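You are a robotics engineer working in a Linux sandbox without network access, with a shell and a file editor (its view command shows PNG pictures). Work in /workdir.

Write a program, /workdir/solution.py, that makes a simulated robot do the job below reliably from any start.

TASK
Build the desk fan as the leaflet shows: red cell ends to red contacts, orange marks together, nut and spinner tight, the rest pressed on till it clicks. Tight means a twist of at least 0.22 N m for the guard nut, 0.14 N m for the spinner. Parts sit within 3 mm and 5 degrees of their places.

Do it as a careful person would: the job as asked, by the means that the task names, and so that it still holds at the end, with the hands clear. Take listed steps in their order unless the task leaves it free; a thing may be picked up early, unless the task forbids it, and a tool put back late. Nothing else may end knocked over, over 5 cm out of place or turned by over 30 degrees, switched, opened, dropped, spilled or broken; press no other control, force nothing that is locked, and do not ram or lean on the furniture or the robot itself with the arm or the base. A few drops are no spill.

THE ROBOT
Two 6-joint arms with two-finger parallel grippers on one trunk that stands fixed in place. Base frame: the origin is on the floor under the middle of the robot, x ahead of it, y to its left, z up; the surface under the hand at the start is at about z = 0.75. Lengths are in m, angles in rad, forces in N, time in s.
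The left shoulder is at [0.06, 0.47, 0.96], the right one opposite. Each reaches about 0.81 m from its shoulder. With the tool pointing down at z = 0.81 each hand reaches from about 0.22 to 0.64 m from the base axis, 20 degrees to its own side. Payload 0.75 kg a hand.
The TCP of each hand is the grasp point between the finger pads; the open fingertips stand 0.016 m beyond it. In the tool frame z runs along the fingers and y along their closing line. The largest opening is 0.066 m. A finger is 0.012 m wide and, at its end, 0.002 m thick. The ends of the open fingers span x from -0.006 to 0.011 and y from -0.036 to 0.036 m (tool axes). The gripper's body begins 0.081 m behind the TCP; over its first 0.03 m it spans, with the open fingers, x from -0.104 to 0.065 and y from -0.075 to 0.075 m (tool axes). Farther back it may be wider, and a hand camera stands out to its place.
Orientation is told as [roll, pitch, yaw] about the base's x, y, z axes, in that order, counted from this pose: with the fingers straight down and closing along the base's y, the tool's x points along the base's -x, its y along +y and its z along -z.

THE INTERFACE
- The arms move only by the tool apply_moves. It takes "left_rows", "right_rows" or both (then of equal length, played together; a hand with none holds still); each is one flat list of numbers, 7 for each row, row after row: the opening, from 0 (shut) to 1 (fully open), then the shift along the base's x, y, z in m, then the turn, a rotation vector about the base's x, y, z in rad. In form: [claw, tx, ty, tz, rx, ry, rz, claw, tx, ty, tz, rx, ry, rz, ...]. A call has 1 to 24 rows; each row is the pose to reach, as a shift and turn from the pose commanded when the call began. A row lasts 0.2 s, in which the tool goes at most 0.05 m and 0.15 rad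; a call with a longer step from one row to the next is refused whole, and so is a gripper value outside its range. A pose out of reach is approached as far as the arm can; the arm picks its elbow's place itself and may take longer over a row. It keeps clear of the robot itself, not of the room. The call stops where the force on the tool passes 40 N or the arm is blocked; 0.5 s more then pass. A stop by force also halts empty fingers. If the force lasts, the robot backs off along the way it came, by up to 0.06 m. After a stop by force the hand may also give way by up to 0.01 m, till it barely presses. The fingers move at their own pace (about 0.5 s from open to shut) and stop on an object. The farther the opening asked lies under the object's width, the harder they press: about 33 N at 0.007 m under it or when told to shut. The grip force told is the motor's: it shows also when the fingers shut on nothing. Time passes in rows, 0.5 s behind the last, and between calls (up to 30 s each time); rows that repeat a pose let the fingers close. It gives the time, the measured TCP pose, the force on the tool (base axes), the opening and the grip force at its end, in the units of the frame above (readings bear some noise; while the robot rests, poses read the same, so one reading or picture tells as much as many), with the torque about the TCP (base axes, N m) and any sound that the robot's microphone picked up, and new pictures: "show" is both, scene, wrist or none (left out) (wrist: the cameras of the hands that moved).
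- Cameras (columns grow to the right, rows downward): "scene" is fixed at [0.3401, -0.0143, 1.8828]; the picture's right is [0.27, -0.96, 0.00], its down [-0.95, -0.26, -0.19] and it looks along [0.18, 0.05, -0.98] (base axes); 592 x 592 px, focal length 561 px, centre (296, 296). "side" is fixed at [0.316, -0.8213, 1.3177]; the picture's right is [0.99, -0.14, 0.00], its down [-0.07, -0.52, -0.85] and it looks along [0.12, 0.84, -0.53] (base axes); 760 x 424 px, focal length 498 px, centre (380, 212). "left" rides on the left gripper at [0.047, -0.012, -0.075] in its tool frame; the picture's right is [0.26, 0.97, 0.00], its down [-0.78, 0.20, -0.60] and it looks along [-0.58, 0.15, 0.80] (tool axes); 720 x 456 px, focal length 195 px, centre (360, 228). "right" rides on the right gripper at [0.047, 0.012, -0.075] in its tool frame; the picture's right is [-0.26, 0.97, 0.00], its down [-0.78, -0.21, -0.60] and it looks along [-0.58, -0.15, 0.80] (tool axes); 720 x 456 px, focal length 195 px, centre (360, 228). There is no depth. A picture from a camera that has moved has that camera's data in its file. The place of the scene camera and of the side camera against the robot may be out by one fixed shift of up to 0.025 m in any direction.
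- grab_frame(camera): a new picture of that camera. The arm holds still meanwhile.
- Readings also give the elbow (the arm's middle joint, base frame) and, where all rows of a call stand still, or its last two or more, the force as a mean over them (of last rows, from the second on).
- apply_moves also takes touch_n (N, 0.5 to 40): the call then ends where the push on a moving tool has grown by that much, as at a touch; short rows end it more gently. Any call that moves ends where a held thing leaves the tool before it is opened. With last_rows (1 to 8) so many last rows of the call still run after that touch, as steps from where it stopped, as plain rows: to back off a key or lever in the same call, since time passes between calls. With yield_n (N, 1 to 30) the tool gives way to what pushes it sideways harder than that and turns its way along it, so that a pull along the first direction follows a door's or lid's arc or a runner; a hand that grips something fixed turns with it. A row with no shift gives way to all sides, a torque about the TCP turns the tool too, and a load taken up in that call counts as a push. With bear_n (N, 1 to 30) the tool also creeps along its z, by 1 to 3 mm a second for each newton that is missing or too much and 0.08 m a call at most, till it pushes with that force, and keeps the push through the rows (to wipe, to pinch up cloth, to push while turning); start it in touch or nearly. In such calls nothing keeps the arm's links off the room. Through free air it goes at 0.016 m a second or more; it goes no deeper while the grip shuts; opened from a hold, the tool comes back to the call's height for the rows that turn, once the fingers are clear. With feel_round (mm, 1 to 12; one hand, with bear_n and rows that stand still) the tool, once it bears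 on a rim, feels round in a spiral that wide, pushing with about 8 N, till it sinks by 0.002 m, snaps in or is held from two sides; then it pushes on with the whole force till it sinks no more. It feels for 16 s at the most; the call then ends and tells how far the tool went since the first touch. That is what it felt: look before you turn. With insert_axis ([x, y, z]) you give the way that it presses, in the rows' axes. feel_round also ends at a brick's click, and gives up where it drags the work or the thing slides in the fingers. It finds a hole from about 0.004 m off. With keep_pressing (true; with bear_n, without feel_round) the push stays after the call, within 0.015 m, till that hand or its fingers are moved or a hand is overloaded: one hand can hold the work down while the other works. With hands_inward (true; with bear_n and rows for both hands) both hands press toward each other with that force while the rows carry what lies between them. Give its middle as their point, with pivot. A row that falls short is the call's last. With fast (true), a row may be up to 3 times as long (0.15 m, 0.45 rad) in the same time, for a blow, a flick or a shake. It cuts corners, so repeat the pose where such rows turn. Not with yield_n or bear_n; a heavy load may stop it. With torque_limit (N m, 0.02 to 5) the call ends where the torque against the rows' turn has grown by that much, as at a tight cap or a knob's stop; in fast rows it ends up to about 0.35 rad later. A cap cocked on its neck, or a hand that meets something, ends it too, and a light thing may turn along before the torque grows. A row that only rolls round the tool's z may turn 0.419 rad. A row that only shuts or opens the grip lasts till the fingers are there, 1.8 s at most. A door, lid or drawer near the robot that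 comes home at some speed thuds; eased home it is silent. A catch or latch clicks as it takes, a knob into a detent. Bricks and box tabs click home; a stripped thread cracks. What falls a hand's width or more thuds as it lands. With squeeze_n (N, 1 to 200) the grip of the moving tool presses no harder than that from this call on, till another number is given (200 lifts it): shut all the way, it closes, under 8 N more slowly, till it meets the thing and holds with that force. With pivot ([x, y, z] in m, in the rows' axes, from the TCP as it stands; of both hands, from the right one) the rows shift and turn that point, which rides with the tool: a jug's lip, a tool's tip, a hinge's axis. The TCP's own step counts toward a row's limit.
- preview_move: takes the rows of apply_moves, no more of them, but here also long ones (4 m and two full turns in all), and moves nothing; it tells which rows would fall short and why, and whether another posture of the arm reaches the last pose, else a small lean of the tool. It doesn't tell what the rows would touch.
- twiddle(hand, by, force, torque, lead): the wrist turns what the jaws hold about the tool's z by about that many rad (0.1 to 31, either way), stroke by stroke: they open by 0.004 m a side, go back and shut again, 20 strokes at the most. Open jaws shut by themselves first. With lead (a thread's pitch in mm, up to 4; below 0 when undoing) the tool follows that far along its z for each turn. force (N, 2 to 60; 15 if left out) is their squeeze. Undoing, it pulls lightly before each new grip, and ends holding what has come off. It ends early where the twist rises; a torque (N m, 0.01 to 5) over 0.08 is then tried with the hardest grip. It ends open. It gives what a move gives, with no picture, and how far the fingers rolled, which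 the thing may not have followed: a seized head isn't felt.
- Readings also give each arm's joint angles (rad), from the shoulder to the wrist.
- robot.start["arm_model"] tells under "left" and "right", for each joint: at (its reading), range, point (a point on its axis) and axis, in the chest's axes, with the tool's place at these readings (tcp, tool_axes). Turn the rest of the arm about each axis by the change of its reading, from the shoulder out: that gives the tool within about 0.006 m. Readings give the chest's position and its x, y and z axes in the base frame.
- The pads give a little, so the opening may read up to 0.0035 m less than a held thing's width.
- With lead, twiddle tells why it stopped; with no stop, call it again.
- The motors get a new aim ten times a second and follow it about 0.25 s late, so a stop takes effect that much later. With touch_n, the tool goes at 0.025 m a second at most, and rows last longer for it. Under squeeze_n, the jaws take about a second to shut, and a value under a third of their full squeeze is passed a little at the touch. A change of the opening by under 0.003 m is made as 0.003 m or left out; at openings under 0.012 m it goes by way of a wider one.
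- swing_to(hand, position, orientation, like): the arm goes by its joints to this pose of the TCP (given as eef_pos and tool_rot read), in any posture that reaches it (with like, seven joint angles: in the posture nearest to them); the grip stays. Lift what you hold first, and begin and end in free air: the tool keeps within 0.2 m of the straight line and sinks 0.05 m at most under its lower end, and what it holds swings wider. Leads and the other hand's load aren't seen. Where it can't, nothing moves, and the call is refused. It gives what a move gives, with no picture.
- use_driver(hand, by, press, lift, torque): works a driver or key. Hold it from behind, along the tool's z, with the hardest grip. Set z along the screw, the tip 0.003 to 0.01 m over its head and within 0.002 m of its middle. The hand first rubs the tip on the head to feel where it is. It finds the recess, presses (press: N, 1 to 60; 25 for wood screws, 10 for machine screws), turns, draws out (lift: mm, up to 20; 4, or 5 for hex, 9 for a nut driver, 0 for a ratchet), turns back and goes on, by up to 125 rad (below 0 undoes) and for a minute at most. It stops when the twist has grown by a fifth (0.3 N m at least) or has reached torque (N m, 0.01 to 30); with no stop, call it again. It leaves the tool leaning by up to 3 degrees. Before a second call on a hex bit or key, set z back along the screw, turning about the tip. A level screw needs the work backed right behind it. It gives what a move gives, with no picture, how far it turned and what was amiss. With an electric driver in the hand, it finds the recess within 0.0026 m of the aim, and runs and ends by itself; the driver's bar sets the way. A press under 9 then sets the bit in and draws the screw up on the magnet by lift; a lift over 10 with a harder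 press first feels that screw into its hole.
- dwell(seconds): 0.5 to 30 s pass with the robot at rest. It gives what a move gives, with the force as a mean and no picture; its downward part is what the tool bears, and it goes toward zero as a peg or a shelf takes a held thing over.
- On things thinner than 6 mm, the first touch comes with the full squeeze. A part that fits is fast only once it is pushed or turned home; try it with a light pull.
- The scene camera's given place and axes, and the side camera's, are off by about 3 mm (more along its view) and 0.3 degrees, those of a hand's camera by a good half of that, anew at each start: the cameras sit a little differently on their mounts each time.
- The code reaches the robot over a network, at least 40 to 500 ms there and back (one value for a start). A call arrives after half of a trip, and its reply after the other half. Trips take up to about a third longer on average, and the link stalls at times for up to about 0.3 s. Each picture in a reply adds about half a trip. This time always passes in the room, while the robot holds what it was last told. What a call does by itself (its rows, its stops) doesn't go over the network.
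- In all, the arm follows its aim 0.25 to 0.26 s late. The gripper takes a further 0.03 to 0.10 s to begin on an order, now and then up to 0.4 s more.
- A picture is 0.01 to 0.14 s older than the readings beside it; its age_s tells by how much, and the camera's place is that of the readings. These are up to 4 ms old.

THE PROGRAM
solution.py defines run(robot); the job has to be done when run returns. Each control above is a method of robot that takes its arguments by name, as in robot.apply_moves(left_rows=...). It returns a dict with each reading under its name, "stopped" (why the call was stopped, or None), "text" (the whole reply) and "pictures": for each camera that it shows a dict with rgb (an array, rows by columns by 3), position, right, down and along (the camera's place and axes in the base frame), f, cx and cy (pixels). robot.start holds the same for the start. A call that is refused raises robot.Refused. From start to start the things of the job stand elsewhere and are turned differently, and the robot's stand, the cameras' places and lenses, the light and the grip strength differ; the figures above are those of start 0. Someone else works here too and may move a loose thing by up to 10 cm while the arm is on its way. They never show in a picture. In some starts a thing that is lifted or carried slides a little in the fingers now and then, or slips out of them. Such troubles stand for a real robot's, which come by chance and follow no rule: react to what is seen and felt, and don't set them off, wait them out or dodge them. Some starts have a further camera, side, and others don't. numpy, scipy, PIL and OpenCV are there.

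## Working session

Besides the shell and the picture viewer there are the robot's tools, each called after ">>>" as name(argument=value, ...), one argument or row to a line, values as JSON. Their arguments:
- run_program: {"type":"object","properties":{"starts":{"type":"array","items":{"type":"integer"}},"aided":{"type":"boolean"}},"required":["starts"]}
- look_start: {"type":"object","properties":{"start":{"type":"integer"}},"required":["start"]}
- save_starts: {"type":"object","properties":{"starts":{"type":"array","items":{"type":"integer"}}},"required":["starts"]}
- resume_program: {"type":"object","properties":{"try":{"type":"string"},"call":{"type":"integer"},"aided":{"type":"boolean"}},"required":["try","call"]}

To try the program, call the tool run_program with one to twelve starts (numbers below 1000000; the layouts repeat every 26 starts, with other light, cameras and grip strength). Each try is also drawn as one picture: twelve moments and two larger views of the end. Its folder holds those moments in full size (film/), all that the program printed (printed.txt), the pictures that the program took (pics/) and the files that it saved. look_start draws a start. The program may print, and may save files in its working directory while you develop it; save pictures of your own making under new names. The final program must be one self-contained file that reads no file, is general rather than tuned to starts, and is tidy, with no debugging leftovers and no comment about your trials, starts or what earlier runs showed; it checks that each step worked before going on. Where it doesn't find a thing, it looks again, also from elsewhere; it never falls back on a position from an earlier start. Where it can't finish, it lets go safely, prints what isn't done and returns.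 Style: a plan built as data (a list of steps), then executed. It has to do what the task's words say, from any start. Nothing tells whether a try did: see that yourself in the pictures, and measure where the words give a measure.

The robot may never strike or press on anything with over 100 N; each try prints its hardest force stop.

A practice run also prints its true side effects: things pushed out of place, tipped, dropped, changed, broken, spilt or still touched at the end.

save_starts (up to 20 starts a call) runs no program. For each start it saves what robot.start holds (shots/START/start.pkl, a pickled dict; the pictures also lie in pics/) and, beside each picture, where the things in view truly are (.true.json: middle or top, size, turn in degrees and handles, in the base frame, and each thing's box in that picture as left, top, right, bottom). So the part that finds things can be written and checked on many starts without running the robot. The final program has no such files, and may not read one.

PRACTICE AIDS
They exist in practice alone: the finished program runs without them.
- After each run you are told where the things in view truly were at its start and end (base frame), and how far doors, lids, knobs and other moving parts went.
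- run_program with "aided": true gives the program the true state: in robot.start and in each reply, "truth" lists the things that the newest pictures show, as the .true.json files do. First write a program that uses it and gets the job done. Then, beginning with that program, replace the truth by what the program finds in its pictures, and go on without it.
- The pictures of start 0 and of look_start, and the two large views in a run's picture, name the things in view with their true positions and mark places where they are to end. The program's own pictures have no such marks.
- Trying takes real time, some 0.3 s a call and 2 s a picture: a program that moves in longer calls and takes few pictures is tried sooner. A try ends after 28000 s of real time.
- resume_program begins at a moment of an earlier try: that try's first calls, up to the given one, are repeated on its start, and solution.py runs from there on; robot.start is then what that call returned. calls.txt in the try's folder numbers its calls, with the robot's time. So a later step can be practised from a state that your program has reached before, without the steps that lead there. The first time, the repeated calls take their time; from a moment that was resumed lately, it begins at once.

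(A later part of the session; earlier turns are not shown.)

>>> run_program(
  starts=[118,119,130,131,133,134,135,141,146,149,153,155],
  aided=true,
)

```text
start 118: the program ran to its end; ended at 913 s after 636 calls; force stops 3, the hardest at 40 N; side effects: none; picture: runs/044_start118/film.png
truly, at the start (base frame, m): desk fan base middle [0.443, -0.045, 0.763], turned 180.0 degrees; deep guard middle [0.548, 0.12, 0.772], turned -88.0 degrees; propeller middle [0.526, -0.462, 0.761], turned -82.0 degrees; battery cell middle [0.317, 0.112, 0.759], turned -9.0 degrees; battery cell middle [0.425, 0.296, 0.759], turned 62.0 degrees; base lid middle [0.627, 0.338, 0.763], turned -6.0 degrees; speed wheel middle [0.392, 0.371, 0.759], turned -155.0 degrees; column middle [0.596, 0.004, 0.793], turned 101.0 degrees; motor pod middle [0.289, -0.071, 0.8], turned -27.0 degrees; guard nut middle [0.571, -0.101, 0.758], turned 57.0 degrees; spinner middle [0.374, -0.179, 0.758], turned -54.0 degrees; domed guard middle [0.546, -0.24, 0.771], turned -92.0 degrees; hub cap middle [0.488, 0.434, 0.759], turned -157.0 degrees; cell rest middle [0.413, 0.09, 0.754], turned -90.0 degrees; cell rest middle [0.413, 0.195, 0.754], turned -90.0 degrees
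truly, at the end (base frame, m): desk fan base middle [0.297, -0.037, 0.763], turned -91.0 degrees; deep guard middle [0.298, -0.037, 0.895], turned -42.0 degrees; propeller middle [0.299, -0.035, 0.907], turned -25.0 degrees; battery cell middle [0.336, -0.038, 0.764], turned -91.0 degrees; battery cell middle [0.26, -0.036, 0.764], turned -91.0 degrees; base lid middle [0.297, -0.037, 0.783], turned -91.0 degrees; speed wheel middle [0.298, -0.083, 0.79], turned 158.0 degrees; column middle [0.298, -0.037, 0.798], turned -10.0 degrees; motor pod middle [0.298, -0.037, 0.88], turned -29.0 degrees; guard nut middle [0.298, -0.037, 0.884], turned 54.0 degrees; spinner middle [0.298, -0.037, 0.928], turned -19.0 degrees; domed guard middle [0.298, -0.037, 0.933], turned -53.0 degrees; hub cap middle [0.298, -0.037, 0.956], turned 149.0 degrees; cell rest middle [0.413, 0.195, 0.754], turned -90.0 degrees
The fan is built.
calls 636 sim 912.7 wall 1478 cpu 38

start 119: the program ran to its end; ended at 1236 s after 664 calls; force stops 1, the hardest at 40 N; side effects: none; picture: runs/044_start119/film.png
truly, at the start (base frame, m): desk fan base middle [0.564, -0.05, 0.763], turned -88.0 degrees; deep guard middle [0.634, 0.119, 0.772], turned -93.0 degrees; propeller middle [0.698, -0.42, 0.761], turned 137.0 degrees; battery cell middle [0.315, 0.272, 0.759], turned -34.0 degrees; battery cell middle [0.57, 0.45, 0.759], turned 179.0 degrees; base lid middle [0.626, 0.293, 0.763], turned -84.0 degrees; speed wheel middle [0.436, 0.066, 0.759], turned 159.0 degrees; column middle [0.387, -0.452, 0.793], turned -35.0 degrees; motor pod middle [0.436, -0.034, 0.8], turned 26.0 degrees; guard nut middle [0.401, -0.164, 0.758], turned -84.0 degrees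; spinner middle [0.405, -0.248, 0.758], turned -119.0 degrees; domed guard middle [0.624, -0.23, 0.771], turned -83.0 degrees; hub cap middle [0.409, 0.294, 0.759], turned -25.0 degrees; cell rest middle [0.513, 0.195, 0.754], turned -90.0 degrees; cell rest middle [0.513, 0.09, 0.754], turned -90.0 degrees
truly, at the end (base frame, m): desk fan base middle [0.303, -0.009, 0.763], turned 168.0 degrees; deep guard middle [0.303, -0.01, 0.895], turned -149.0 degrees; propeller middle [0.301, -0.013, 0.907], turned 164.0 degrees; battery cell middle [0.294, -0.047, 0.764], turned 168.0 degrees; battery cell middle [0.31, 0.027, 0.764], turned 168.0 degrees; base lid middle [0.303, -0.009, 0.783], turned 168.0 degrees; speed wheel middle [0.257, -0.001, 0.79], turned 73.0 degrees; column middle [0.302, -0.01, 0.798], turned -24.0 degrees; motor pod middle [0.302, -0.01, 0.88], turned 1.0 degrees; guard nut middle [0.302, -0.01, 0.884], turned -138.0 degrees; spinner middle [0.302, -0.01, 0.928], turned -160.0 degrees; domed guard middle [0.303, -0.01, 0.933], turned -83.0 degrees; hub cap middle [0.303, -0.01, 0.956], turned -47.0 degrees
domed guard: the domed guard does not go on
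The fan is built.
calls 664 sim 1235.8 wall 1869 cpu 38

start 130: the program ran to its end; ended at 966 s after 614 calls; force stops 0; side effects: none; picture: runs/044_start130/film.png
truly, at the start (base frame, m): desk fan base middle [0.564, 0.05, 0.763], turned -90.0 degrees; deep guard middle [0.651, 0.242, 0.772], turned -178.0 degrees; propeller middle [0.572, -0.34, 0.761], turned 130.0 degrees; battery cell middle [0.441, 0.104, 0.759], turned 8.0 degrees; battery cell middle [0.462, 0.491, 0.759], turned 132.0 degrees; base lid middle [0.722, 0.431, 0.763], turned -112.0 degrees; speed wheel middle [0.421, 0.296, 0.759], turned 41.0 degrees; column middle [0.459, -0.015, 0.793], turned 161.0 degrees; motor pod middle [0.467, -0.091, 0.8], turned -134.0 degrees; guard nut middle [0.381, -0.283, 0.758], turned 36.0 degrees; spinner middle [0.399, -0.211, 0.758], turned -51.0 degrees; domed guard middle [0.678, -0.115, 0.771], turned -88.0 degrees; hub cap middle [0.298, 0.277, 0.759], turned -157.0 degrees; cell rest middle [0.513, 0.19, 0.754], turned -90.0 degrees; cell rest middle [0.513, 0.295, 0.754], turned -90.0 degrees
truly, at the end (base frame, m): desk fan base middle [0.3, -0.03, 0.763], turned 148.0 degrees; deep guard middle [0.3, -0.03, 0.895], turned -162.0 degrees; propeller middle [0.298, -0.033, 0.907], turned 165.0 degrees; battery cell middle [0.279, -0.063, 0.764], turned 148.0 degrees; battery cell middle [0.32, 0.001, 0.764], turned 147.0 degrees; base lid middle [0.3, -0.03, 0.783], turned 148.0 degrees; speed wheel middle [0.261, -0.007, 0.79], turned -47.0 degrees; column middle [0.3, -0.031, 0.798], turned 132.0 degrees; motor pod middle [0.3, -0.031, 0.88], turned -156.0 degrees; guard nut middle [0.3, -0.031, 0.884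], turned 16.0 degrees; spinner middle [0.3, -0.031, 0.928], turned -10.0 degrees; domed guard middle [0.3, -0.03, 0.933], turned -57.0 degrees; hub cap middle [0.3, -0.03, 0.956], turned -121.0 degrees
The fan is built.
calls 614 sim 966.0 wall 1441 cpu 35

start 131: the program ran to its end; ended at 942 s after 622 calls; force stops 0; side effects: none; picture: runs/044_start131/film.png
truly, at the start (base frame, m): desk fan base middle [0.514, 0.0, 0.763], turned -90.0 degrees; deep guard middle [0.595, 0.165, 0.772], turned -90.0 degrees; propeller middle [0.504, -0.384, 0.761], turned -137.0 degrees; battery cell middle [0.331, 0.453, 0.759], turned -22.0 degrees; battery cell middle [0.567, 0.37, 0.759], turned -172.0 degrees; base lid middle [0.711, 0.365, 0.763], turned 158.0 degrees; speed wheel middle [0.271, 0.135, 0.759], turned -81.0 degrees; column middle [0.455, -0.134, 0.793], turned -145.0 degrees; motor pod middle [0.307, -0.257, 0.8], turned -8.0 degrees; guard nut middle [0.432, -0.237, 0.758], turned -151.0 degrees; spinner middle [0.348, -0.006, 0.758], turned -160.0 degrees; domed guard middle [0.583, -0.184, 0.771], turned -104.0 degrees; hub cap middle [0.57, 0.289, 0.759], turned -153.0 degrees; cell rest middle [0.463, 0.245, 0.754], turned -90.0 degrees; cell rest middle [0.463, 0.14, 0.754], turned -90.0 degrees
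truly, at the end (base frame, m): desk fan base middle [0.307, -0.052, 0.763], turned 110.0 degrees; deep guard middle [0.306, -0.053, 0.895], turned -172.0 degrees; propeller middle [0.308, -0.054, 0.907], turned -117.0 degrees; battery cell middle [0.342, -0.04, 0.764], turned 110.0 degrees; battery cell middle [0.27, -0.066, 0.764], turned 110.0 degrees; base lid middle [0.307, -0.052, 0.783], turned 110.0 degrees; speed wheel middle [0.29, -0.009, 0.79], turned -178.0 degrees; column middle [0.306, -0.053, 0.798], turned 155.0 degrees; motor pod middle [0.306, -0.053, 0.88], turned -65.0 degrees; guard nut middle [0.306, -0.053, 0.884], turned 121.0 degrees; spinner middle [0.306, -0.053, 0.928], turned 161.0 degrees; domed guard middle [0.306, -0.053, 0.933], turned -78.0 degrees; hub cap middle [0.306, -0.053, 0.956], turned 161.0 degrees
lid: the fan is not where it was
The fan is built.
calls 622 sim 942.1 wall 1437 cpu 38

start 133: the program ran to its end; ended at 869 s after 615 calls; force stops 0; side effects: none; picture: runs/044_start133/film.png
truly, at the start (base frame, m): desk fan base middle [0.43, -0.07, 0.763], turned -167.0 degrees; deep guard middle [0.652, 0.134, 0.772], turned 76.0 degrees; propeller middle [0.714, -0.439, 0.761], turned 16.0 degrees; battery cell middle [0.444, 0.339, 0.759], turned -28.0 degrees; battery cell middle [0.47, 0.062, 0.759], turned 136.0 degrees; base lid middle [0.608, 0.391, 0.763], turned -51.0 degrees; speed wheel middle [0.312, 0.083, 0.759], turned -171.0 degrees; column middle [0.476, -0.189, 0.793], turned -166.0 degrees; motor pod middle [0.597, -0.027, 0.8], turned -157.0 degrees; guard nut middle [0.494, -0.397, 0.758], turned -42.0 degrees; spinner middle [0.38, -0.194, 0.758], turned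 -146.0 degrees; domed guard middle [0.623, -0.252, 0.771], turned 105.0 degrees; hub cap middle [0.417, 0.401, 0.759], turned 63.0 degrees; cell rest middle [0.513, 0.195, 0.754], turned -90.0 degrees; cell rest middle [0.513, 0.09, 0.754], turned -90.0 degrees
truly, at the end (base frame, m): desk fan base middle [0.304, -0.052, 0.763], turned 133.0 degrees; deep guard middle [0.302, -0.053, 0.895], turned 2.0 degrees; propeller middle [0.302, -0.05, 0.907], turned 25.0 degrees; battery cell middle [0.275, -0.079, 0.764], turned 133.0 degrees; battery cell middle [0.33, -0.026, 0.764], turned 133.0 degrees; base lid middle [0.304, -0.052, 0.783], turned 134.0 degrees; speed wheel middle [0.271, -0.019, 0.79], turned 51.0 degrees; column middle [0.303, -0.052, 0.798], turned 151.0 degrees; motor pod middle [0.303, -0.052, 0.88], turned 83.0 degrees; guard nut middle [0.303, -0.052, 0.884], turned -72.0 degrees; spinner middle [0.303, -0.052, 0.928], turned 143.0 degrees; domed guard middle [0.302, -0.053, 0.933], turned 142.0 degrees; hub cap middle [0.302, -0.053, 0.956], turned -55.0 degrees
base: the base is not where it was
The fan is built.
calls 615 sim 868.6 wall 1307 cpu 37

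start 134: the program ran to its end; ended at 1099 s after 635 calls; force stops 0; side effects: none; picture: runs/044_start134/film.png
truly, at the start (base frame, m): desk fan base middle [0.52, -0.004, 0.763], turned -90.0 degrees; deep guard middle [0.6, 0.163, 0.772], turned -89.0 degrees; propeller middle [0.533, -0.34, 0.761], turned 90.0 degrees; battery cell middle [0.398, 0.065, 0.759], turned -172.0 degrees; battery cell middle [0.374, 0.408, 0.759], turned 137.0 degrees; base lid middle [0.574, 0.336, 0.763], turned -89.0 degrees; speed wheel middle [0.378, 0.239, 0.759], turned 35.0 degrees; column middle [0.649, 0.011, 0.793], turned -94.0 degrees; motor pod middle [0.544, -0.46, 0.8], turned -118.0 degrees; guard nut middle [0.304, -0.17, 0.758], turned -154.0 degrees; spinner middle [0.386, -0.184, 0.758], turned 161.0 degrees; domed guard middle [0.602, -0.167, 0.771], turned -92.0 degrees; hub cap middle [0.523, 0.481, 0.759], turned -180.0 degrees; cell rest middle [0.463, 0.14, 0.754], turned -90.0 degrees; cell rest middle [0.463, 0.245, 0.754], turned -90.0 degrees
truly, at the end (base frame, m): desk fan base middle [0.324, -0.048, 0.763], turned 115.0 degrees; deep guard middle [0.323, -0.048, 0.895], turned -134.0 degrees; propeller middle [0.32, -0.049, 0.907], turned 124.0 degrees; battery cell middle [0.288, -0.064, 0.764], turned 115.0 degrees; battery cell middle [0.357, -0.032, 0.764], turned 115.0 degrees; base lid middle [0.324, -0.048, 0.783], turned 115.0 degrees; speed wheel middle [0.303, -0.007, 0.79], turned -87.0 degrees; column middle [0.322, -0.048, 0.798], turned -120.0 degrees; motor pod middle [0.322, -0.048, 0.88], turned -137.0 degrees; guard nut middle [0.322, -0.048, 0.884], turned -148.0 degrees; spinner middle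 [0.322, -0.048, 0.928], turned -132.0 degrees; domed guard middle [0.323, -0.048, 0.933], turned -70.0 degrees; hub cap middle [0.323, -0.048, 0.956], turned 125.0 degrees
The fan is built.
calls 635 sim 1098.8 wall 1701 cpu 37

start 135: the program ran to its end; ended at 960 s after 659 calls; force stops 0; side effects: none; picture: runs/044_start135/film.png
truly, at the start (base frame, m): desk fan base middle [0.464, -0.05, 0.763], turned -90.0 degrees; deep guard middle [0.579, 0.134, 0.772], turned -82.0 degrees; propeller middle [0.644, -0.397, 0.761], turned 75.0 degrees; battery cell middle [0.332, -0.04, 0.759], turned -151.0 degrees; battery cell middle [0.274, 0.441, 0.759], turned 87.0 degrees; base lid middle [0.653, 0.34, 0.763], turned 42.0 degrees; speed wheel middle [0.341, 0.041, 0.759], turned 128.0 degrees; column middle [0.459, -0.397, 0.793], turned -108.0 degrees; motor pod middle [0.63, -0.032, 0.8], turned 19.0 degrees; guard nut middle [0.377, -0.213, 0.758], turned 179.0 degrees; spinner middle [0.276, -0.279, 0.758], turned 33.0 degrees; domed guard middle [0.555, -0.218, 0.771], turned -85.0 degrees; hub cap middle [0.364, 0.364, 0.759], turned -79.0 degrees; cell rest middle [0.413, 0.09, 0.754], turned -90.0 degrees; cell rest middle [0.413, 0.195, 0.754], turned -90.0 degrees
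truly, at the end (base frame, m): desk fan base middle [0.301, -0.021, 0.763], turned -65.0 degrees; deep guard middle [0.302, -0.02, 0.895], turned -159.0 degrees; propeller middle [0.299, -0.022, 0.907], turned 124.0 degrees; battery cell middle [0.267, -0.036, 0.764], turned -65.0 degrees; battery cell middle [0.336, -0.004, 0.764], turned -66.0 degrees; base lid middle [0.301, -0.021, 0.783], turned -65.0 degrees; speed wheel middle [0.321, -0.062, 0.79], turned 89.0 degrees; column middle [0.302, -0.02, 0.798], turned -87.0 degrees; motor pod middle [0.302, -0.02, 0.88], turned -77.0 degrees; guard nut middle [0.302, -0.02, 0.884], turned 172.0 degrees; spinner middle [0.302, -0.02, 0.928], turned 55.0 degrees; domed guard middle [0.302, -0.02, 0.933], turned -49.0 degrees; hub cap middle [0.302, -0.02, 0.956], turned -124.0 degrees; cell rest middle [0.413, 0.195, 0.754], turned -90.0 degrees
The fan is built.
calls 659 sim 960.5 wall 1447 cpu 37

start 141: the program ran to its end; ended at 943 s after 630 calls; force stops 0; side effects: none; picture: runs/044_start141/film.png
truly, at the start (base frame, m): desk fan base middle [0.514, 0.0, 0.763], turned -90.0 degrees; deep guard middle [0.586, 0.174, 0.772], turned -89.0 degrees; propeller middle [0.598, -0.442, 0.761], turned 172.0 degrees; battery cell middle [0.359, 0.225, 0.759], turned 145.0 degrees; battery cell middle [0.385, 0.082, 0.759], turned 117.0 degrees; base lid middle [0.671, 0.375, 0.763], turned -28.0 degrees; speed wheel middle [0.357, 0.323, 0.759], turned -52.0 degrees; column middle [0.638, 0.037, 0.793], turned -108.0 degrees; motor pod middle [0.374, -0.107, 0.8], turned 139.0 degrees; guard nut middle [0.316, -0.226, 0.758], turned -167.0 degrees; spinner middle [0.475,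 -0.327, 0.758], turned 106.0 degrees; domed guard middle [0.589, -0.203, 0.771], turned -102.0 degrees; hub cap middle [0.525, 0.325, 0.759], turned -171.0 degrees; cell rest middle [0.463, 0.14, 0.754], turned -90.0 degrees; cell rest middle [0.463, 0.245, 0.754], turned -90.0 degrees
truly, at the end (base frame, m): desk fan base middle [0.304, -0.047, 0.763], turned 169.0 degrees; deep guard middle [0.304, -0.049, 0.895], turned -132.0 degrees; propeller middle [0.305, -0.051, 0.907], turned -140.0 degrees; battery cell middle [0.311, -0.011, 0.764], turned 169.0 degrees; battery cell middle [0.297, -0.086, 0.764], turned 169.0 degrees; base lid middle [0.304, -0.047, 0.783], turned 170.0 degrees; speed wheel middle [0.258, -0.04, 0.79], turned -124.0 degrees; column middle [0.304, -0.048, 0.798], turned 125.0 degrees; motor pod middle [0.304, -0.048, 0.88], turned 136.0 degrees; guard nut middle [0.304, -0.048, 0.884], turned 173.0 degrees; spinner middle [0.304, -0.048, 0.928], turned 118.0 degrees; domed guard middle [0.304, -0.049, 0.933], turned -65.0 degrees; hub cap middle [0.304, -0.049, 0.957], turned 147.0 degrees
The fan is built.
calls 630 sim 943.3 wall 1494 cpu 36

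start 146: the program ran to its end; ended at 926 s after 638 calls; force stops 0; side effects: none; picture: runs/044_start146/film.png
truly, at the start (base frame, m): desk fan base middle [0.538, -0.053, 0.763], turned -92.0 degrees; deep guard middle [0.582, 0.132, 0.772], turned -97.0 degrees; propeller middle [0.635, -0.441, 0.761], turned 20.0 degrees; battery cell middle [0.447, 0.119, 0.763], turned 30.0 degrees; battery cell middle [0.366, -0.015, 0.759], turned -158.0 degrees; base lid middle [0.702, 0.322, 0.763], turned -177.0 degrees; speed wheel middle [0.293, 0.094, 0.759], turned -79.0 degrees; column middle [0.409, -0.207, 0.793], turned -69.0 degrees; motor pod middle [0.381, -0.097, 0.8], turned 142.0 degrees; guard nut middle [0.498, -0.396, 0.758], turned 158.0 degrees; spinner middle [0.328, -0.343, 0.758], turned -157.0 degrees; domed guard middle [0.571, -0.221, 0.771], turned -95.0 degrees; hub cap middle [0.462, 0.286, 0.759], turned -123.0 degrees; cell rest middle [0.463, 0.195, 0.754], turned -90.0 degrees; cell rest middle [0.463, 0.09, 0.754], turned -90.0 degrees
truly, at the end (base frame, m): desk fan base middle [0.293, -0.032, 0.763], turned 18.0 degrees; deep guard middle [0.293, -0.031, 0.895], turned 155.0 degrees; propeller middle [0.291, -0.03, 0.907], turned 66.0 degrees; battery cell middle [0.305, -0.067, 0.764], turned 19.0 degrees; battery cell middle [0.281, 0.005, 0.764], turned 18.0 degrees; base lid middle [0.293, -0.032, 0.783], turned 18.0 degrees; speed wheel middle [0.336, -0.017, 0.79], turned -98.0 degrees; column middle [0.293, -0.031, 0.798], turned -74.0 degrees; motor pod middle [0.293, -0.031, 0.88], turned 131.0 degrees; guard nut middle [0.293, -0.031, 0.884], turned 172.0 degrees; spinner middle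 [0.293, -0.031, 0.928], turned -123.0 degrees; domed guard middle [0.293, -0.031, 0.933], turned -63.0 degrees; hub cap middle [0.293, -0.031, 0.956], turned -158.0 degrees
The fan is built.
calls 638 sim 926.3 wall 1460 cpu 36

start 149: the program ran to its end; ended at 1119 s after 684 calls; force stops 1, the hardest at 40 N; side effects: none; picture: runs/044_start149/film.png
truly, at the start (base frame, m): desk fan base middle [0.343, 0.048, 0.763], turned -71.0 degrees; deep guard middle [0.622, 0.261, 0.772], turned -92.0 degrees; propeller middle [0.756, -0.305, 0.761], turned -133.0 degrees; battery cell middle [0.655, 0.11, 0.759], turned 140.0 degrees; battery cell middle [0.382, 0.3, 0.759], turned -175.0 degrees; base lid middle [0.522, 0.524, 0.763], turned -16.0 degrees; speed wheel middle [0.3, 0.387, 0.759], turned 133.0 degrees; column middle [0.44, -0.19, 0.793], turned 177.0 degrees; motor pod middle [0.613, -0.164, 0.8], turned 113.0 degrees; guard nut middle [0.523, -0.247, 0.758], turned -169.0 degrees; spinner middle [0.315, -0.102, 0.758], turned -19.0 degrees; domed guard middle [0.561, -0.015, 0.771], turned -6.0 degrees; hub cap middle [0.485, 0.115, 0.759], turned 171.0 degrees; cell rest middle [0.463, 0.345, 0.754], turned -90.0 degrees; cell rest middle [0.463, 0.24, 0.754], turned -90.0 degrees
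truly, at the end (base frame, m): desk fan base middle [0.3, -0.044, 0.763], turned 3.0 degrees; deep guard middle [0.3, -0.043, 0.895], turned -147.0 degrees; propeller middle [0.302, -0.044, 0.907], turned -101.0 degrees; battery cell middle [0.301, -0.081, 0.764], turned -178.0 degrees; battery cell middle [0.298, -0.005, 0.764], turned 3.0 degrees; base lid middle [0.3, -0.044, 0.783], turned 3.0 degrees; speed wheel middle [0.345, -0.041, 0.79], turned 65.0 degrees; column middle [0.299, -0.043, 0.798], turned 167.0 degrees; motor pod middle [0.299, -0.043, 0.88], turned 115.0 degrees; guard nut middle [0.299, -0.043, 0.884], turned 161.0 degrees; domed guard middle [0.3, -0.043, 0.933], turned 13.0 degrees; hub cap middle [0.3, -0.043, 0.956], turned 143.0 degrees
first cell: the first cell is not where it was
The fan is built.
calls 684 sim 1118.6 wall 1621 cpu 49

start 153: the program ran to its end; ended at 1035 s after 641 calls; force stops 0; side effects: none; picture: runs/044_start153/film.png
truly, at the start (base frame, m): desk fan base middle [0.486, -0.058, 0.763], turned -93.0 degrees; deep guard middle [0.586, 0.123, 0.772], turned -90.0 degrees; propeller middle [0.629, -0.502, 0.761], turned -129.0 degrees; battery cell middle [0.497, 0.341, 0.759], turned -24.0 degrees; battery cell middle [0.304, 0.15, 0.759], turned 70.0 degrees; base lid middle [0.739, 0.321, 0.763], turned -34.0 degrees; speed wheel middle [0.392, 0.217, 0.759], turned 16.0 degrees; column middle [0.329, -0.01, 0.793], turned 87.0 degrees; motor pod middle [0.375, -0.471, 0.8], turned 172.0 degrees; guard nut middle [0.358, -0.142, 0.758], turned 92.0 degrees; spinner middle [0.452, -0.244, 0.758], turned -142.0 degrees; domed guard middle [0.582, -0.284, 0.771], turned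 83.0 degrees; hub cap middle [0.361, 0.384, 0.759], turned 102.0 degrees; cell rest middle [0.463, 0.195, 0.754], turned -90.0 degrees; cell rest middle [0.463, 0.09, 0.754], turned -90.0 degrees
truly, at the end (base frame, m): desk fan base middle [0.299, -0.053, 0.763], turned 157.0 degrees; deep guard middle [0.299, -0.054, 0.895], turned 176.0 degrees; propeller middle [0.301, -0.054, 0.907], turned -77.0 degrees; battery cell middle [0.314, -0.02, 0.764], turned 157.0 degrees; battery cell middle [0.283, -0.089, 0.764], turned 157.0 degrees; base lid middle [0.299, -0.053, 0.783], turned 158.0 degrees; speed wheel middle [0.256, -0.037, 0.79], turned -46.0 degrees; column middle [0.299, -0.054, 0.798], turned 51.0 degrees; motor pod middle [0.299, -0.054, 0.88], turned -163.0 degrees; guard nut middle [0.299, -0.054, 0.884], turned 27.0 degrees; spinner middle [0.299, -0.054, 0.928], turned -122.0 degrees; domed guard middle [0.299, -0.054, 0.933], turned 126.0 degrees; hub cap middle [0.299, -0.055, 0.957], turned -8.0 degrees
The fan is built.
calls 641 sim 1034.7 wall 1550 cpu 38

start 155: the program ran to its end; ended at 1095 s after 694 calls; force stops 1, the hardest at 41 N; side effects: none; picture: runs/044_start155/film.png
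truly, at the start (base frame, m): desk fan base middle [0.517, 0.049, 0.763], turned -89.0 degrees; deep guard middle [0.578, 0.211, 0.772], turned -90.0 degrees; propeller middle [0.67, -0.353, 0.761], turned -30.0 degrees; battery cell middle [0.318, 0.218, 0.759], turned -15.0 degrees; battery cell middle [0.431, 0.427, 0.759], turned -32.0 degrees; base lid middle [0.593, 0.387, 0.763], turned -80.0 degrees; speed wheel middle [0.505, 0.529, 0.759], turned 129.0 degrees; column middle [0.363, 0.038, 0.793], turned 80.0 degrees; motor pod middle [0.352, 0.147, 0.8], turned 107.0 degrees; guard nut middle [0.38, -0.165, 0.758], turned -151.0 degrees; spinner middle [0.42, -0.31, 0.758], turned 174.0 degrees; domed guard middle [0.627, -0.151, 0.771], turned -100.0 degrees; hub cap middle [0.397, 0.337, 0.759], turned -53.0 degrees; cell rest middle [0.463, 0.295, 0.754], turned -90.0 degrees; cell rest middle [0.463, 0.19, 0.754], turned -90.0 degrees
truly, at the end (base frame, m): desk fan base middle [0.297, -0.015, 0.763], turned -103.0 degrees; deep guard middle [0.298, -0.015, 0.895], turned -105.0 degrees; propeller middle [0.298, -0.013, 0.907], turned 1.0 degrees; battery cell middle [0.335, -0.024, 0.764], turned -103.0 degrees; battery cell middle [0.261, -0.007, 0.764], turned -103.0 degrees; base lid middle [0.297, -0.015, 0.783], turned -102.0 degrees; speed wheel middle [0.288, -0.06, 0.79], turned 36.0 degrees; column middle [0.298, -0.015, 0.798], turned 51.0 degrees; motor pod middle [0.298, -0.015, 0.88], turned 64.0 degrees; guard nut middle [0.298, -0.015, 0.884], turned 177.0 degrees; spinner middle [0.298, -0.015, 0.928], turned -163.0 degrees; domed guard middle [0.298, -0.015, 0.933], turned -74.0 degrees; hub cap middle [0.298, -0.015, 0.956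], turned -84.0 degrees
second cell: the second cell does not go on
The fan is built.
calls 694 sim 1095.2 wall 1605 cpu 42
```

```bash
cd /workdir; dev/S 044_start149 | head -5; echo; dev/S 044_start149 'spinner|tighten'; dev/S 044_start155 | sed -n 4,5p;  dev/S 044_start119 | grep 'domed guard'; dev/S 044_start131 | grep '== lid'; grep -h "stopped" runs/044_start{118,155}/log.txt | grep '40 N\|41 N' | cut -c1-200
```

```text
## 044_start149: 4 overview missing ['base', 'cell1', 'cell2', 'lid'] -> []
28 == base t=79|30 take spinner r 0.7 45/0/0/9 > 32/0/0/27|52 take base r 8.1 52/0/0/105 > 53/0/0/-15
75 == first cell t=139|76 take cell1 l 10.1 68/34/-4/13 > 57/8/31/75|82 refit cell1 0.01 116 [-0. -0. 0. 0. -0. 0.] vs truth [-22.5 63.7 0.2]|82 TROUBLE the first cell is not where it was|89 adopt cell1 0.9 [667.4 54.2 759.] tilt 90 [-4.6 4.2 0.] [(106, 141)]|89 overview missing ['cell1'] -> []|92 adopt cell1 0.8 [668. 53.4 759.] tilt 90 [-4. 3.4 0.] [(106, 141)]|92 take cell1 l RELAY 21.6 73/48/4/3 > 45/-25/42/125|115 take cell1 l 4.4 44/3/-6/-65 > 57/2/8/76|129 hover err [-0.3 -0.1 -0.7] [(120, -140)]|138 laid [0.8 1.9 0.3]|147 inspect cell1 [0.4 -0.7 0.4] err [-0.2 -0.2 -0.7] []|147 tamp|153 inspect cell1 [0.2 0. 0.6] err [-0.2 0.1 0.] []|165 inspect cell1 [0.2 0.5 0.6] err [-0.2 0.2 0.5] []
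166 == second cell t=314|167 take cell2 l 3.1 36/1/-1/-32 > 50/0/0/74|183 hover err [-0.1 0. -0.9] [(1, 40)]|189 laid [1. 4.8 1.]|196 inspect cell2 [0.5 -0.5 2.] err [-0.4 0.2 -0.5] ['snap']


## 044_start149: 30 take spinner r 0.7 45/0/0/9 > 32/0/0/27|460 tighten True 0.63
495 == spinner t=819|496 take spinner r 1.4 32/0/0/7 > 50/0/0/1|519 inspect spinner [0.2 6.8 0.6] err [0.4 0.2 -0.2] []|595 tighten True 0.71|600 inspect spinner [0.1 -1.7 0.1] err [0.1 0.1 -1.7] []|104 == first cell t=182|105 adopt deep 0.93 [659.6 199.1 750.] tilt 0 [-4.4 -10.9 0.] [(0, -89)]|105 take cell1 l 2.9 37/0/0/24 > 54/0/0/11|119 hover err [1. -0.5 -0.1] [(1, -79)]|128 laid [0.3 -0.1 0.1]|135 inspect cell1 [0.1 -0.1 1.4] err [0.1 0.3 -0.1] ['snap']
136 == second cell t=227|137 take cell2 l 3.6 36/12/5/-31 > 56/8/3/19|149 hover err [0.8 -0.5 -1.] [(12, -80)]|155 refit cell2 0.82 110 [0.2 -0.3 -0.6 12.3 2.3 0.5] vs truth [-5.3 -10.1 -0.6]|156 TROUBLE the second cell does not go on|169 adopt cell2 0.83 [440.2 455.3 759.] tilt 90 [-3.8 -9.7 0.] [(8, -80)]|169 overview missing ['cell2'] -> []|172 adopt cell2 1.05 [439.8 455.1 759.] tilt 90 [-4.2 -9.9 0.] [(8, -80)]|172 take cell2 l 6.2 38/0/0/77 > 56/0/0/19|185 hover err [0.9 -0.4 -0.4] [(8, -80)]|191 laid [0.7 0.1 0.5]|199 inspect cell2 [0.1 -0.2 0.8] err [0.7 -0.4 -0.2] []|199 tamp|205 inspect cell2 [0. -0.5 0.5] err [0.8 -0.3 -0.5] []|218 inspect cell2 [0.3 -0.9 0.9] err [-0.1 0. -0.9] []
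534 == domed guard t=1007|535 take dome r 1.9 61/16/-1/-3 > 51/16/-2/-5|550 hover err [-3.7 10. 0.6] [(0, -42)]|552 hover err [-3.2 10.3 1.2] [(1, -42)]|561 hover err [-3.5 10.7 0.3] [(0, -42)]|570 hover err [-2. 9.8 -0.6] [(0, -42)]|577 TROUBLE the domed guard does not go on|589 refit base 0.66 549 [-2.7 9.6 0.2 -0. 0. -0.] vs truth [-10.6 3. 0.7]|589 adopt dome 1.03 [514. -228.5 750.] tilt 0 [-10. 4.5 0.] [(0, -80)]|589 overview missing ['dome'] -> []|592 adopt dome 0.98 [514.1 -227.7 750.] tilt 0 [-9.9 5.3 0.] [(0, -80)]|592 take dome r 0.6 52/8/0/-2 > 52/7/5/35|604 hover err [0.1 0.8 0.9] [(1, -82)]|606 hover err [-0.3 0.7 0.9] [(1, -83)]|612 laid [1.9 0.8 1.]|619 inspect dome [0.6 -0.4 0.1] err [0. 0.5 -0.9] ['snap']
133 == lid t=210|134 take lid l 3.3 66/24/1/2 > 54/3/-24/-82|148 refit lid 0.3 233 [1.5 -0.8 7.2 -7. 6.6 8.4] vs truth [9.4 8.5 52.4]|148 hover err [4.1 0. 52.3] [(34, -179)]|150 refit lid 0.45 240 [-8.2 -0.6 -7.4 -0.3 27.8 0.7] vs truth [1.5 8.1 30.9]|150 refit base -0.08 109 [-0. -0.2 0. -0. 0. -0.] vs truth [-10.7 4.3 0.1]|150 TROUBLE the fan is not where it was|164 refit base 0.65 368 [11.8 5.2 -0.1 -0. 0. -1.] vs truth [1.1 9.5 -0.]|164 adopt lid 1.04 [463.5 421. 750.] tilt 0 [2. 9. 0.] [(0, -93)]|164 overview missing ['lid'] -> []|167 adopt lid 1.08 [464. 421.5 750.] tilt 0 [2.5 9.6 0.] [(0, -93)]|167 take lid l 0.3 41/0/0/-4 > 54/0/0/20|179 hover err [0.9 -0.9 0.5] [(1, -172)]|181 hover err [0.4 -0.6 -0.4] [(0, -171)]|186 laid [0.9 0.5 0.2]|193 inspect lid [0.4 -0.5 0.1] err [0.4 0.1 -0.5] ['snap']
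130 t=203.8  l=(6,[0.0,-3.1,5.2,-10.1,1.2,0.7,-0.0]) -> p=[341.1, -20.6, 771.3] F=[3.8, -6.8, 2.3] Mz=-0.03 w=16.7 g=33.3 {'stopped': 'stopped in row 6 (left hand): the force on the tool passed its li
146 t=222.8  l=(6,[7.0,-3.0,5.0,-10.1,1.2,0.7,-0.0]) -> p=[340.9, -20.4, 787.9] F=[4.0, -7.1, 3.3] Mz=0.03 w=8.2 g=3.9 {'stopped': 'stopped in row 6 (left hand): the force on the tool passed its limit
588 t=847.8  r=(6,[0.0,-0.4,-0.8,-4.4,-0.4,0.2,0.0]) -> p=[300.9, -32.5, 958.0] F=[-4.5, -10.3, -5.5] Mz=0.03 w=42.8 g=33.0 {'stopped': 'stopped in row 6 (right hand): the force on the tool passed its
214 t=360.4  r=(6,[7.0,-2.6,-4.2,-9.4,-1.0,0.6,-0.0]) -> p=[340.2, -4.7, 788.3] F=[-6.9, -11.4, 0.7] Mz=-0.06 w=6.9 g=0.4 {'stopped': 'stopped in row 6 (right hand): the force on the tool passed its l
```

```bash
cd /workdir && dev/M 044_start149 82 92 129 196
```

```text
(no output)
```

View /tmp/a.png

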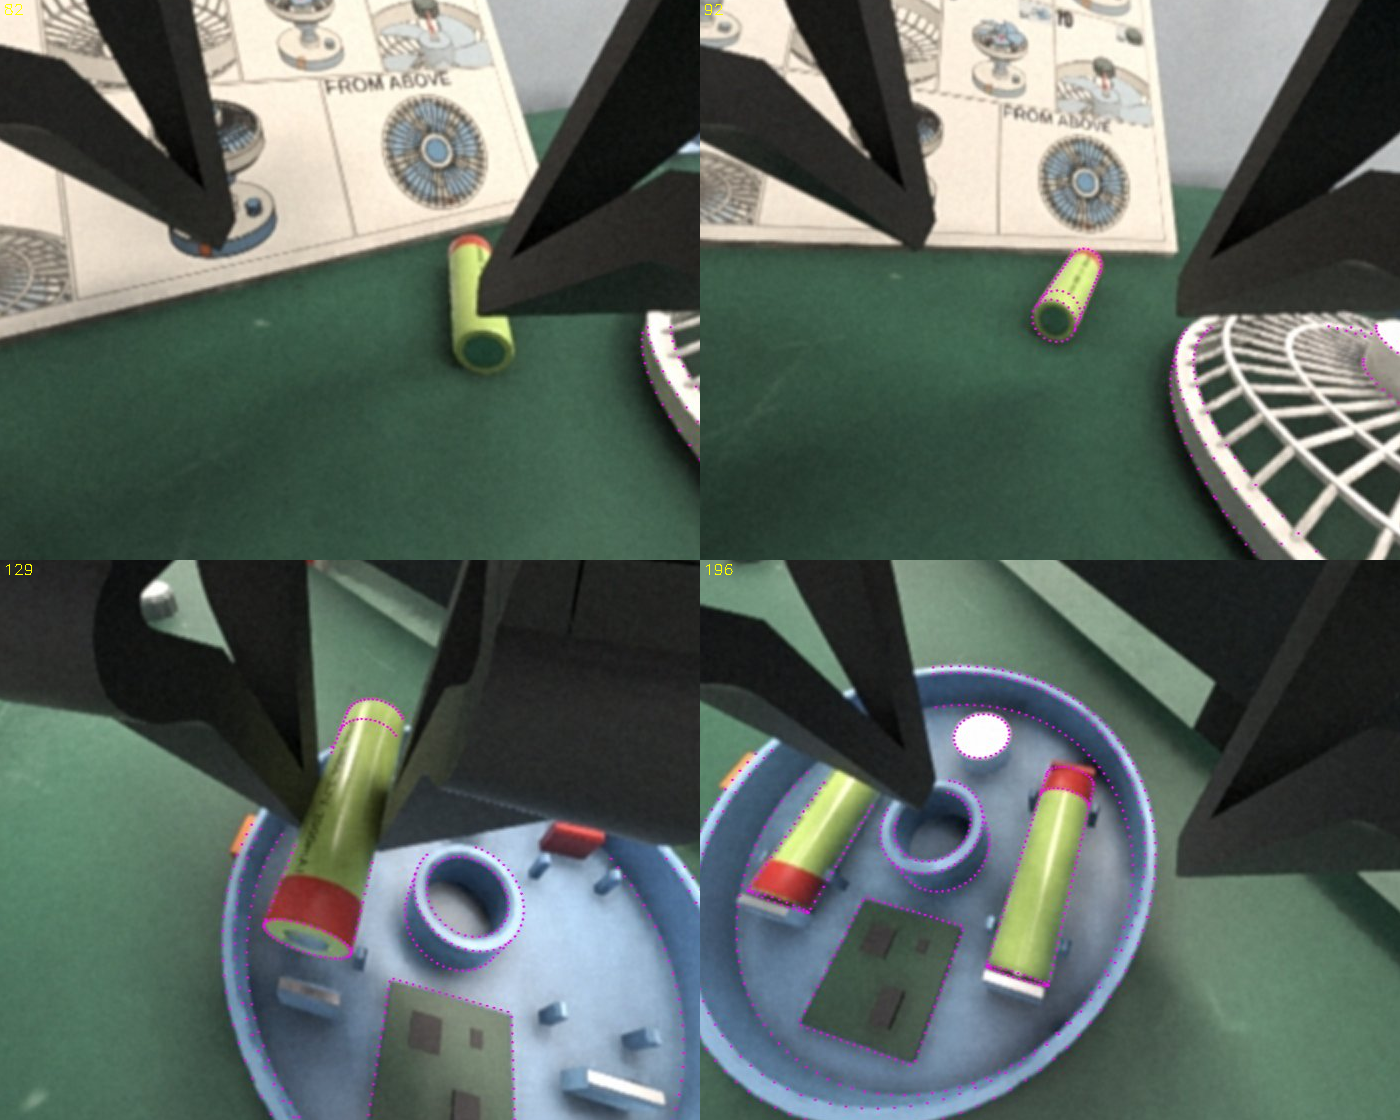

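```bash
cd /workdir && dev/R 044_start119 526 553 | grep -E '#|@' | grep -v 'tool moved\|settled' | cut -c1-170; dev/R 044_start155 186 199 | cut -c1-150| grep -v '#'; dev/M 044_start119 f550 f552
```

```text
 @ 528 tighten True 0.84
 @ 533 refit spinner 0.05 107 [-0. -0. 0. -0. -0. 0.] vs truth [-6.5 -7.1 0.6]
 @ 533 inspect spinner [0. -0. 0.] err [0.3 -0.1 -0. ] []
 # look 533 deep:16 prop:7 spinner:5 dome:86 cap:80
 @ 534 == domed guard
 @ 535 take dome r 1.9 61/16/-1/-3 > 51/16/-2/-5
 # look 535 base:34 lid:39 deep:37 prop:23 dome:93 cap:95
 # refit dome 0.69 331 [0.3 0. -0. 0. 0. 0. ] vs truth [-9.4 5.9 -0.1]
 # look 538 dome:69
 # refit dome 0.57 300 [0.6 0.1 0.1 0.2 -0.3 0. ] vs truth [-10.4 5.1 0.8]
 # look 546 dome:57
 # refit dome 0.59 299 [-0. -0. -0. -0.1 0. 0. ] vs truth [-10.6 3.5 1.1]
 @ 550 refit base None 0 [0. 0. 0. 0. 0. 0.] vs truth [-6.9 -6.6 0.5]
 @ 550 hover err [-3.7 10. 0.6] [(0,-42.0)]
 # look 550 dome:59 cap:44
 # refit dome 0.57 299 [-0. 0. -0. 0. 0. -0.] vs truth [-10.1 3.7 1.7]
 @ 552 refit base None 0 [0. 0. 0. 0. 0. 0.] vs truth [-6.9 -6.6 0.5]
 @ 552 hover err [-3.2 10.3 1.2] [(1,-42.0)]
 # look 552 dome:57
186 swing_to -> p=[348.8,-7,811.3] F=[0.6,-0.6,3.5] Mz=-0.02 w=17.2 g=32.2 
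187 swing_to -> p=[343.2,-6,799.9] F=[-2.4,5.1,2] Mz=-0.1 w=17.2 g=31.5 
188 swing_to -> p=[339.1,-5.9,792.5] F=[-2,3.7,2.7] Mz=-0.04 w=17.2 g=32.2 
189 swing_to -> p=[339.3,-6.6,778.4] F=[1,-1.5,8.4] Mz=-0.03 w=17.2 g=32.6 
190 swing_to -> p=[339.5,-6.8,774.2] F=[0.3,-0.3,8.9] Mz=-0.01 w=17.2 g=32.1 
 @ 191 laid [0.7 0.1 0.5]
192 l=(6,[0,-3.5,9.6,-15.6,2.2,1.4,0.3]) -> p=[339.1,-6.7,771.4] F=[-3.5,4.5,16.8] Mz=-0.01 w=16.8 g=32.2 
193 l=(6,[0,-3.3,5.7,-13.8,1.3,0.8,-0]) -> p=[339.1,-6.7,771] F=[-1.1,2.4,33.7] Mz=0.05 w=16.8 g=32.1 
195 l=(3,[0,10.8,-18.7,42.6,-4.6,-2.6,-0]) -> p=[339,-6.6,771.2] F=[-0.2,-1.3,-2] Mz=-0.03 w=16.8 g=32.4 
196 l=(1,[24,0,0,0,0,0,0]) -> p=[339.5,-6.5,771.5] F=[0.4,-1.7,-0.8] Mz=-0.02 w=23.8 g=0.1 
197 l=(4,[24,2.2,-1.2,52.3,-0.8,-0.7,0.2]) -> p=[339.9,-5.2,813.1] F=[1.8,-3.1,-6.5] Mz=0.0 w=23.8 g=0.1 
198 l=(1,[66,0,0,0,0,0,0]) -> p=[339.7,-5.2,813.6] F=[2.5,-4.3,-7.2] Mz=-0.02 w=65.7 g=0.1 
 @ 199 inspect cell2 [0.1 -0.2 0.8] err [0.7 -0.4 -0.2] []
 @ 199 tamp
```

View /tmp/a.png

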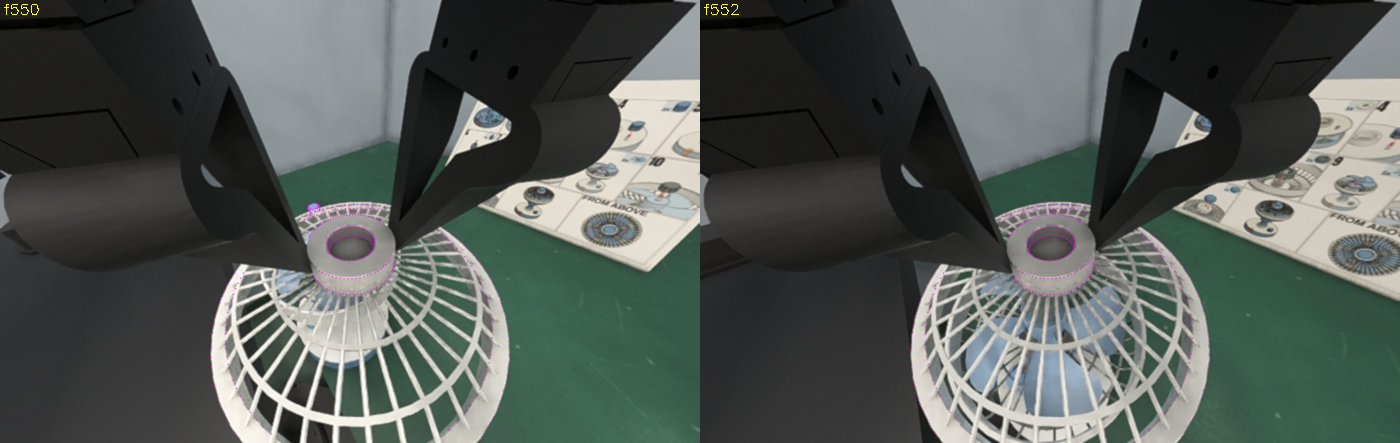

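```bash
cd /workdir && dev/R 044_start119 510 533 | cut -c1-190| grep -v 'tool moved'; dev/S 044 'tighten' | tr '\n' ' '; dev/S 044 'refit (spinner|nut)'| cut -c1-200
```

```text
510 swing_to -> p=[305.2,-19.1,952] F=[-0.9,-1,2.8] Mz=-0.04 w=40.8 g=0.1 
511 swing_to -> p=[309.5,-21.9,941.9] F=[0.6,2,4.8] Mz=-0.08 w=40.8 g=0.1 
 # settled [0.6 -0.7 0.4 0. -0.1 -0.1]
512 r=(1,[0,0,0,0,0,0,0]) squeeze_n=15 -> p=[308.3,-21.2,938.5] F=[-6.7,-11.4,0.6] Mz=-0.02 w=25.5 g=12.5 
513 swing_to -> p=[308.2,-21.2,938.5] F=[-1,-0.7,2.9] Mz=0.0 w=25.5 g=12.7 
514 r=(14,[0,-0.5,2.5,-0,-2.7,2,56.2]) torque_limit=0.12 -> p=[307.4,-20.1,937.3] F=[3.6,5.5,6.1] Mz=0.01 w=25.5 g=12.8 
515 r=(1,[41.4,0,0,0,0,0,0]) -> p=[307.5,-20.1,937.2] F=[0.7,0.7,3.9] Mz=-0.01 w=41.5 g=0.1 
516 swing_to -> p=[309.1,-20.4,957.4] F=[6.8,13.1,-0.3] Mz=-0.02 w=41.5 g=0.0 
 # refit base 0.71 677 [-0.3 -0.4 -0. -0. 0. -0.1] vs truth [-10.9 4.3 0.5]
 # look 517 deep:89 prop:71 spinner:28
518 swing_to -> p=[302.8,-18.4,960.1] F=[10.2,18.8,1.7] Mz=0.0 w=41.5 g=0.0 
519 swing_to -> p=[306.4,-20,950.9] F=[0.2,1.4,5.6] Mz=-0.05 w=41.5 g=0.0 
520 swing_to -> p=[309.9,-22.2,939.2] F=[-0.6,-0.7,2.8] Mz=-0.06 w=41.5 g=0.1 
 # settled [1.3 -0.6 -1. -0.2 0.2 -0.2]
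521 r=(1,[0,0,0,0,0,0,0]) squeeze_n=15 -> p=[308.2,-21.4,935.9] F=[2.2,7.1,4.7] Mz=0.04 w=26.9 g=12.4 
522 swing_to -> p=[308.2,-21.4,935.9] F=[3.6,6.6,7] Mz=0.05 w=26.9 g=12.5 
523 r=(14,[0,-0.2,2.9,0,-2.6,1.6,56.2]) torque_limit=0.12 -> p=[306.8,-20.6,934.4] F=[5.9,11.1,4] Mz=-0.25 w=24.1 g=15.3 {'stopped': 'stopped in row 7 (right hand): the torque grew by the am
524 r=(1,[0,0,0,0,0,0,0]) squeeze_n=200 -> p=[306.8,-20.6,934.5] F=[-3.1,-4.1,-3] Mz=-0.19 w=23.8 g=32.7 
525 swing_to -> p=[306.8,-20.6,934.4] F=[3.5,8.9,17.1] Mz=-0.1 w=23.8 g=32.1 
526 r=(2,[0,0,0,0,0.2,-0.3,-6]) -> p=[306,-20.4,934.4] F=[-1,-2.3,12.4] Mz=0.31 w=23.8 g=32.2 
527 r=(2,[0,0,0,0,0.2,-0.3,-6]) -> p=[305.3,-20.3,934.5] F=[-2.2,-3.2,14.5] Mz=0.31 w=23.8 g=32.5 
528 r=(2,[0,0,0,0,0.2,-0.3,-6]) -> p=[304.9,-20.2,934.4] F=[1.5,0.5,16.3] Mz=0.84 w=23.8 g=32.2 
 @ 528 tighten True 0.84
529 swing_to -> p=[304,-19.5,934.3] F=[-1,-2.7,1] Mz=0.45 w=23.8 g=32.5 
530 r=(1,[33.4,0,0,0,0,0,0]) -> p=[303.9,-19.6,934.2] F=[-0.2,1.4,0.6] Mz=0.03 w=34.0 g=0.1 
531 r=(4,[33.4,-0.4,-0.1,57.5,1.5,-0.8,-0.5]) -> p=[303.3,-21,975.3] F=[1.4,3.9,-5.9] Mz=-0.01 w=34.0 g=0.0 
532 r=(1,[66,0,0,0,0,0,0]) -> p=[303.8,-20.2,978.4] F=[3.7,9,-2.8] Mz=-0.01 w=66.0 g=0.0 
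 @ 533 refit spinner 0.05 107 [-0. -0. 0. -0. -0. 0.] vs truth [-6.5 -7.1 0.6]
 @ 533 inspect spinner [0. -0. 0.] err [0.3 -0.1 -0. ] []
 # look 533 deep:16 prop:7 spinner:5 dome:86 cap:80
 ## 044_start118: 422 tighten True 0.6|557 tighten True 0.47| ## 044_start119: 391 tighten True 0.53|528 tighten True 0.84| ## 044_start130: 398 tighten True 0.59|535 tighten True 0.49| ## 044_start131: 418 tighten True 0.59|558 tighten True 0.57| ## 044_start133: 414 tighten True 0.56|550 tighten True 0.42| ## 044_start134: 407 tighten True 0.62|546 tighten True 0.63| ## 044_start135: 449 tighten True 0.5|592 tighten True 0.42| ## 044_start141: 418 tighten True 0.62|559 tighten True 0.43| ## 044_start146: 430 tighten True 0.56|568 tighten True 0.57| ## 044_start149: 460 tighten True 0.63|595 tighten True 0.71| ## 044_start153: 441 tighten True 0.49|576 tighten True 0.55| ## 044_start155: 476 tighten True 0.63|616 tighten True 0.59|
## 044_start118: 
## 044_start119: 439 refit spinner 0.28 72 [0.1 0.2 -0.4 -0.1 0.4 0.] vs truth [-10.2 4.5 -0.]|533 refit spinner 0.05 107 [-0. -0. 0. -0. -0. 0.] vs truth [-6.5 -7.1 0.6]|
## 044_start130: 
## 044_start131: 41 refit spinner 0.3 79 [-0.2 0.4 -0.5 0.5 0.5 -0.] vs truth [5.8 8.8 -0.1]|
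## 044_start133: 
## 044_start134: 
## 044_start135: 362 refit nut 0.28 168 [0.1 0. -0.2 -0.5 0.3 0.] vs truth [-10.1 -0.9 1.]|
## 044_start141: 467 refit spinner 0.28 77 [0.3 0.6 -0.2 -0.3 0.7 0.] vs truth [-15.2 0.6 -0.3]|564 refit spinner 0.27 111 [-0.1 0.2 -0.2 -0. 1.1 0.] vs truth [-14.9 -0.4 0.9]|
## 044_start146: 
## 044_start149: 371 refit nut 0.28 176 [0.2 0.1 -0. 0.3 -0.9 -0.] vs truth [-5. 4.1 1.]|
## 044_start153: 
## 044_start155: 
```

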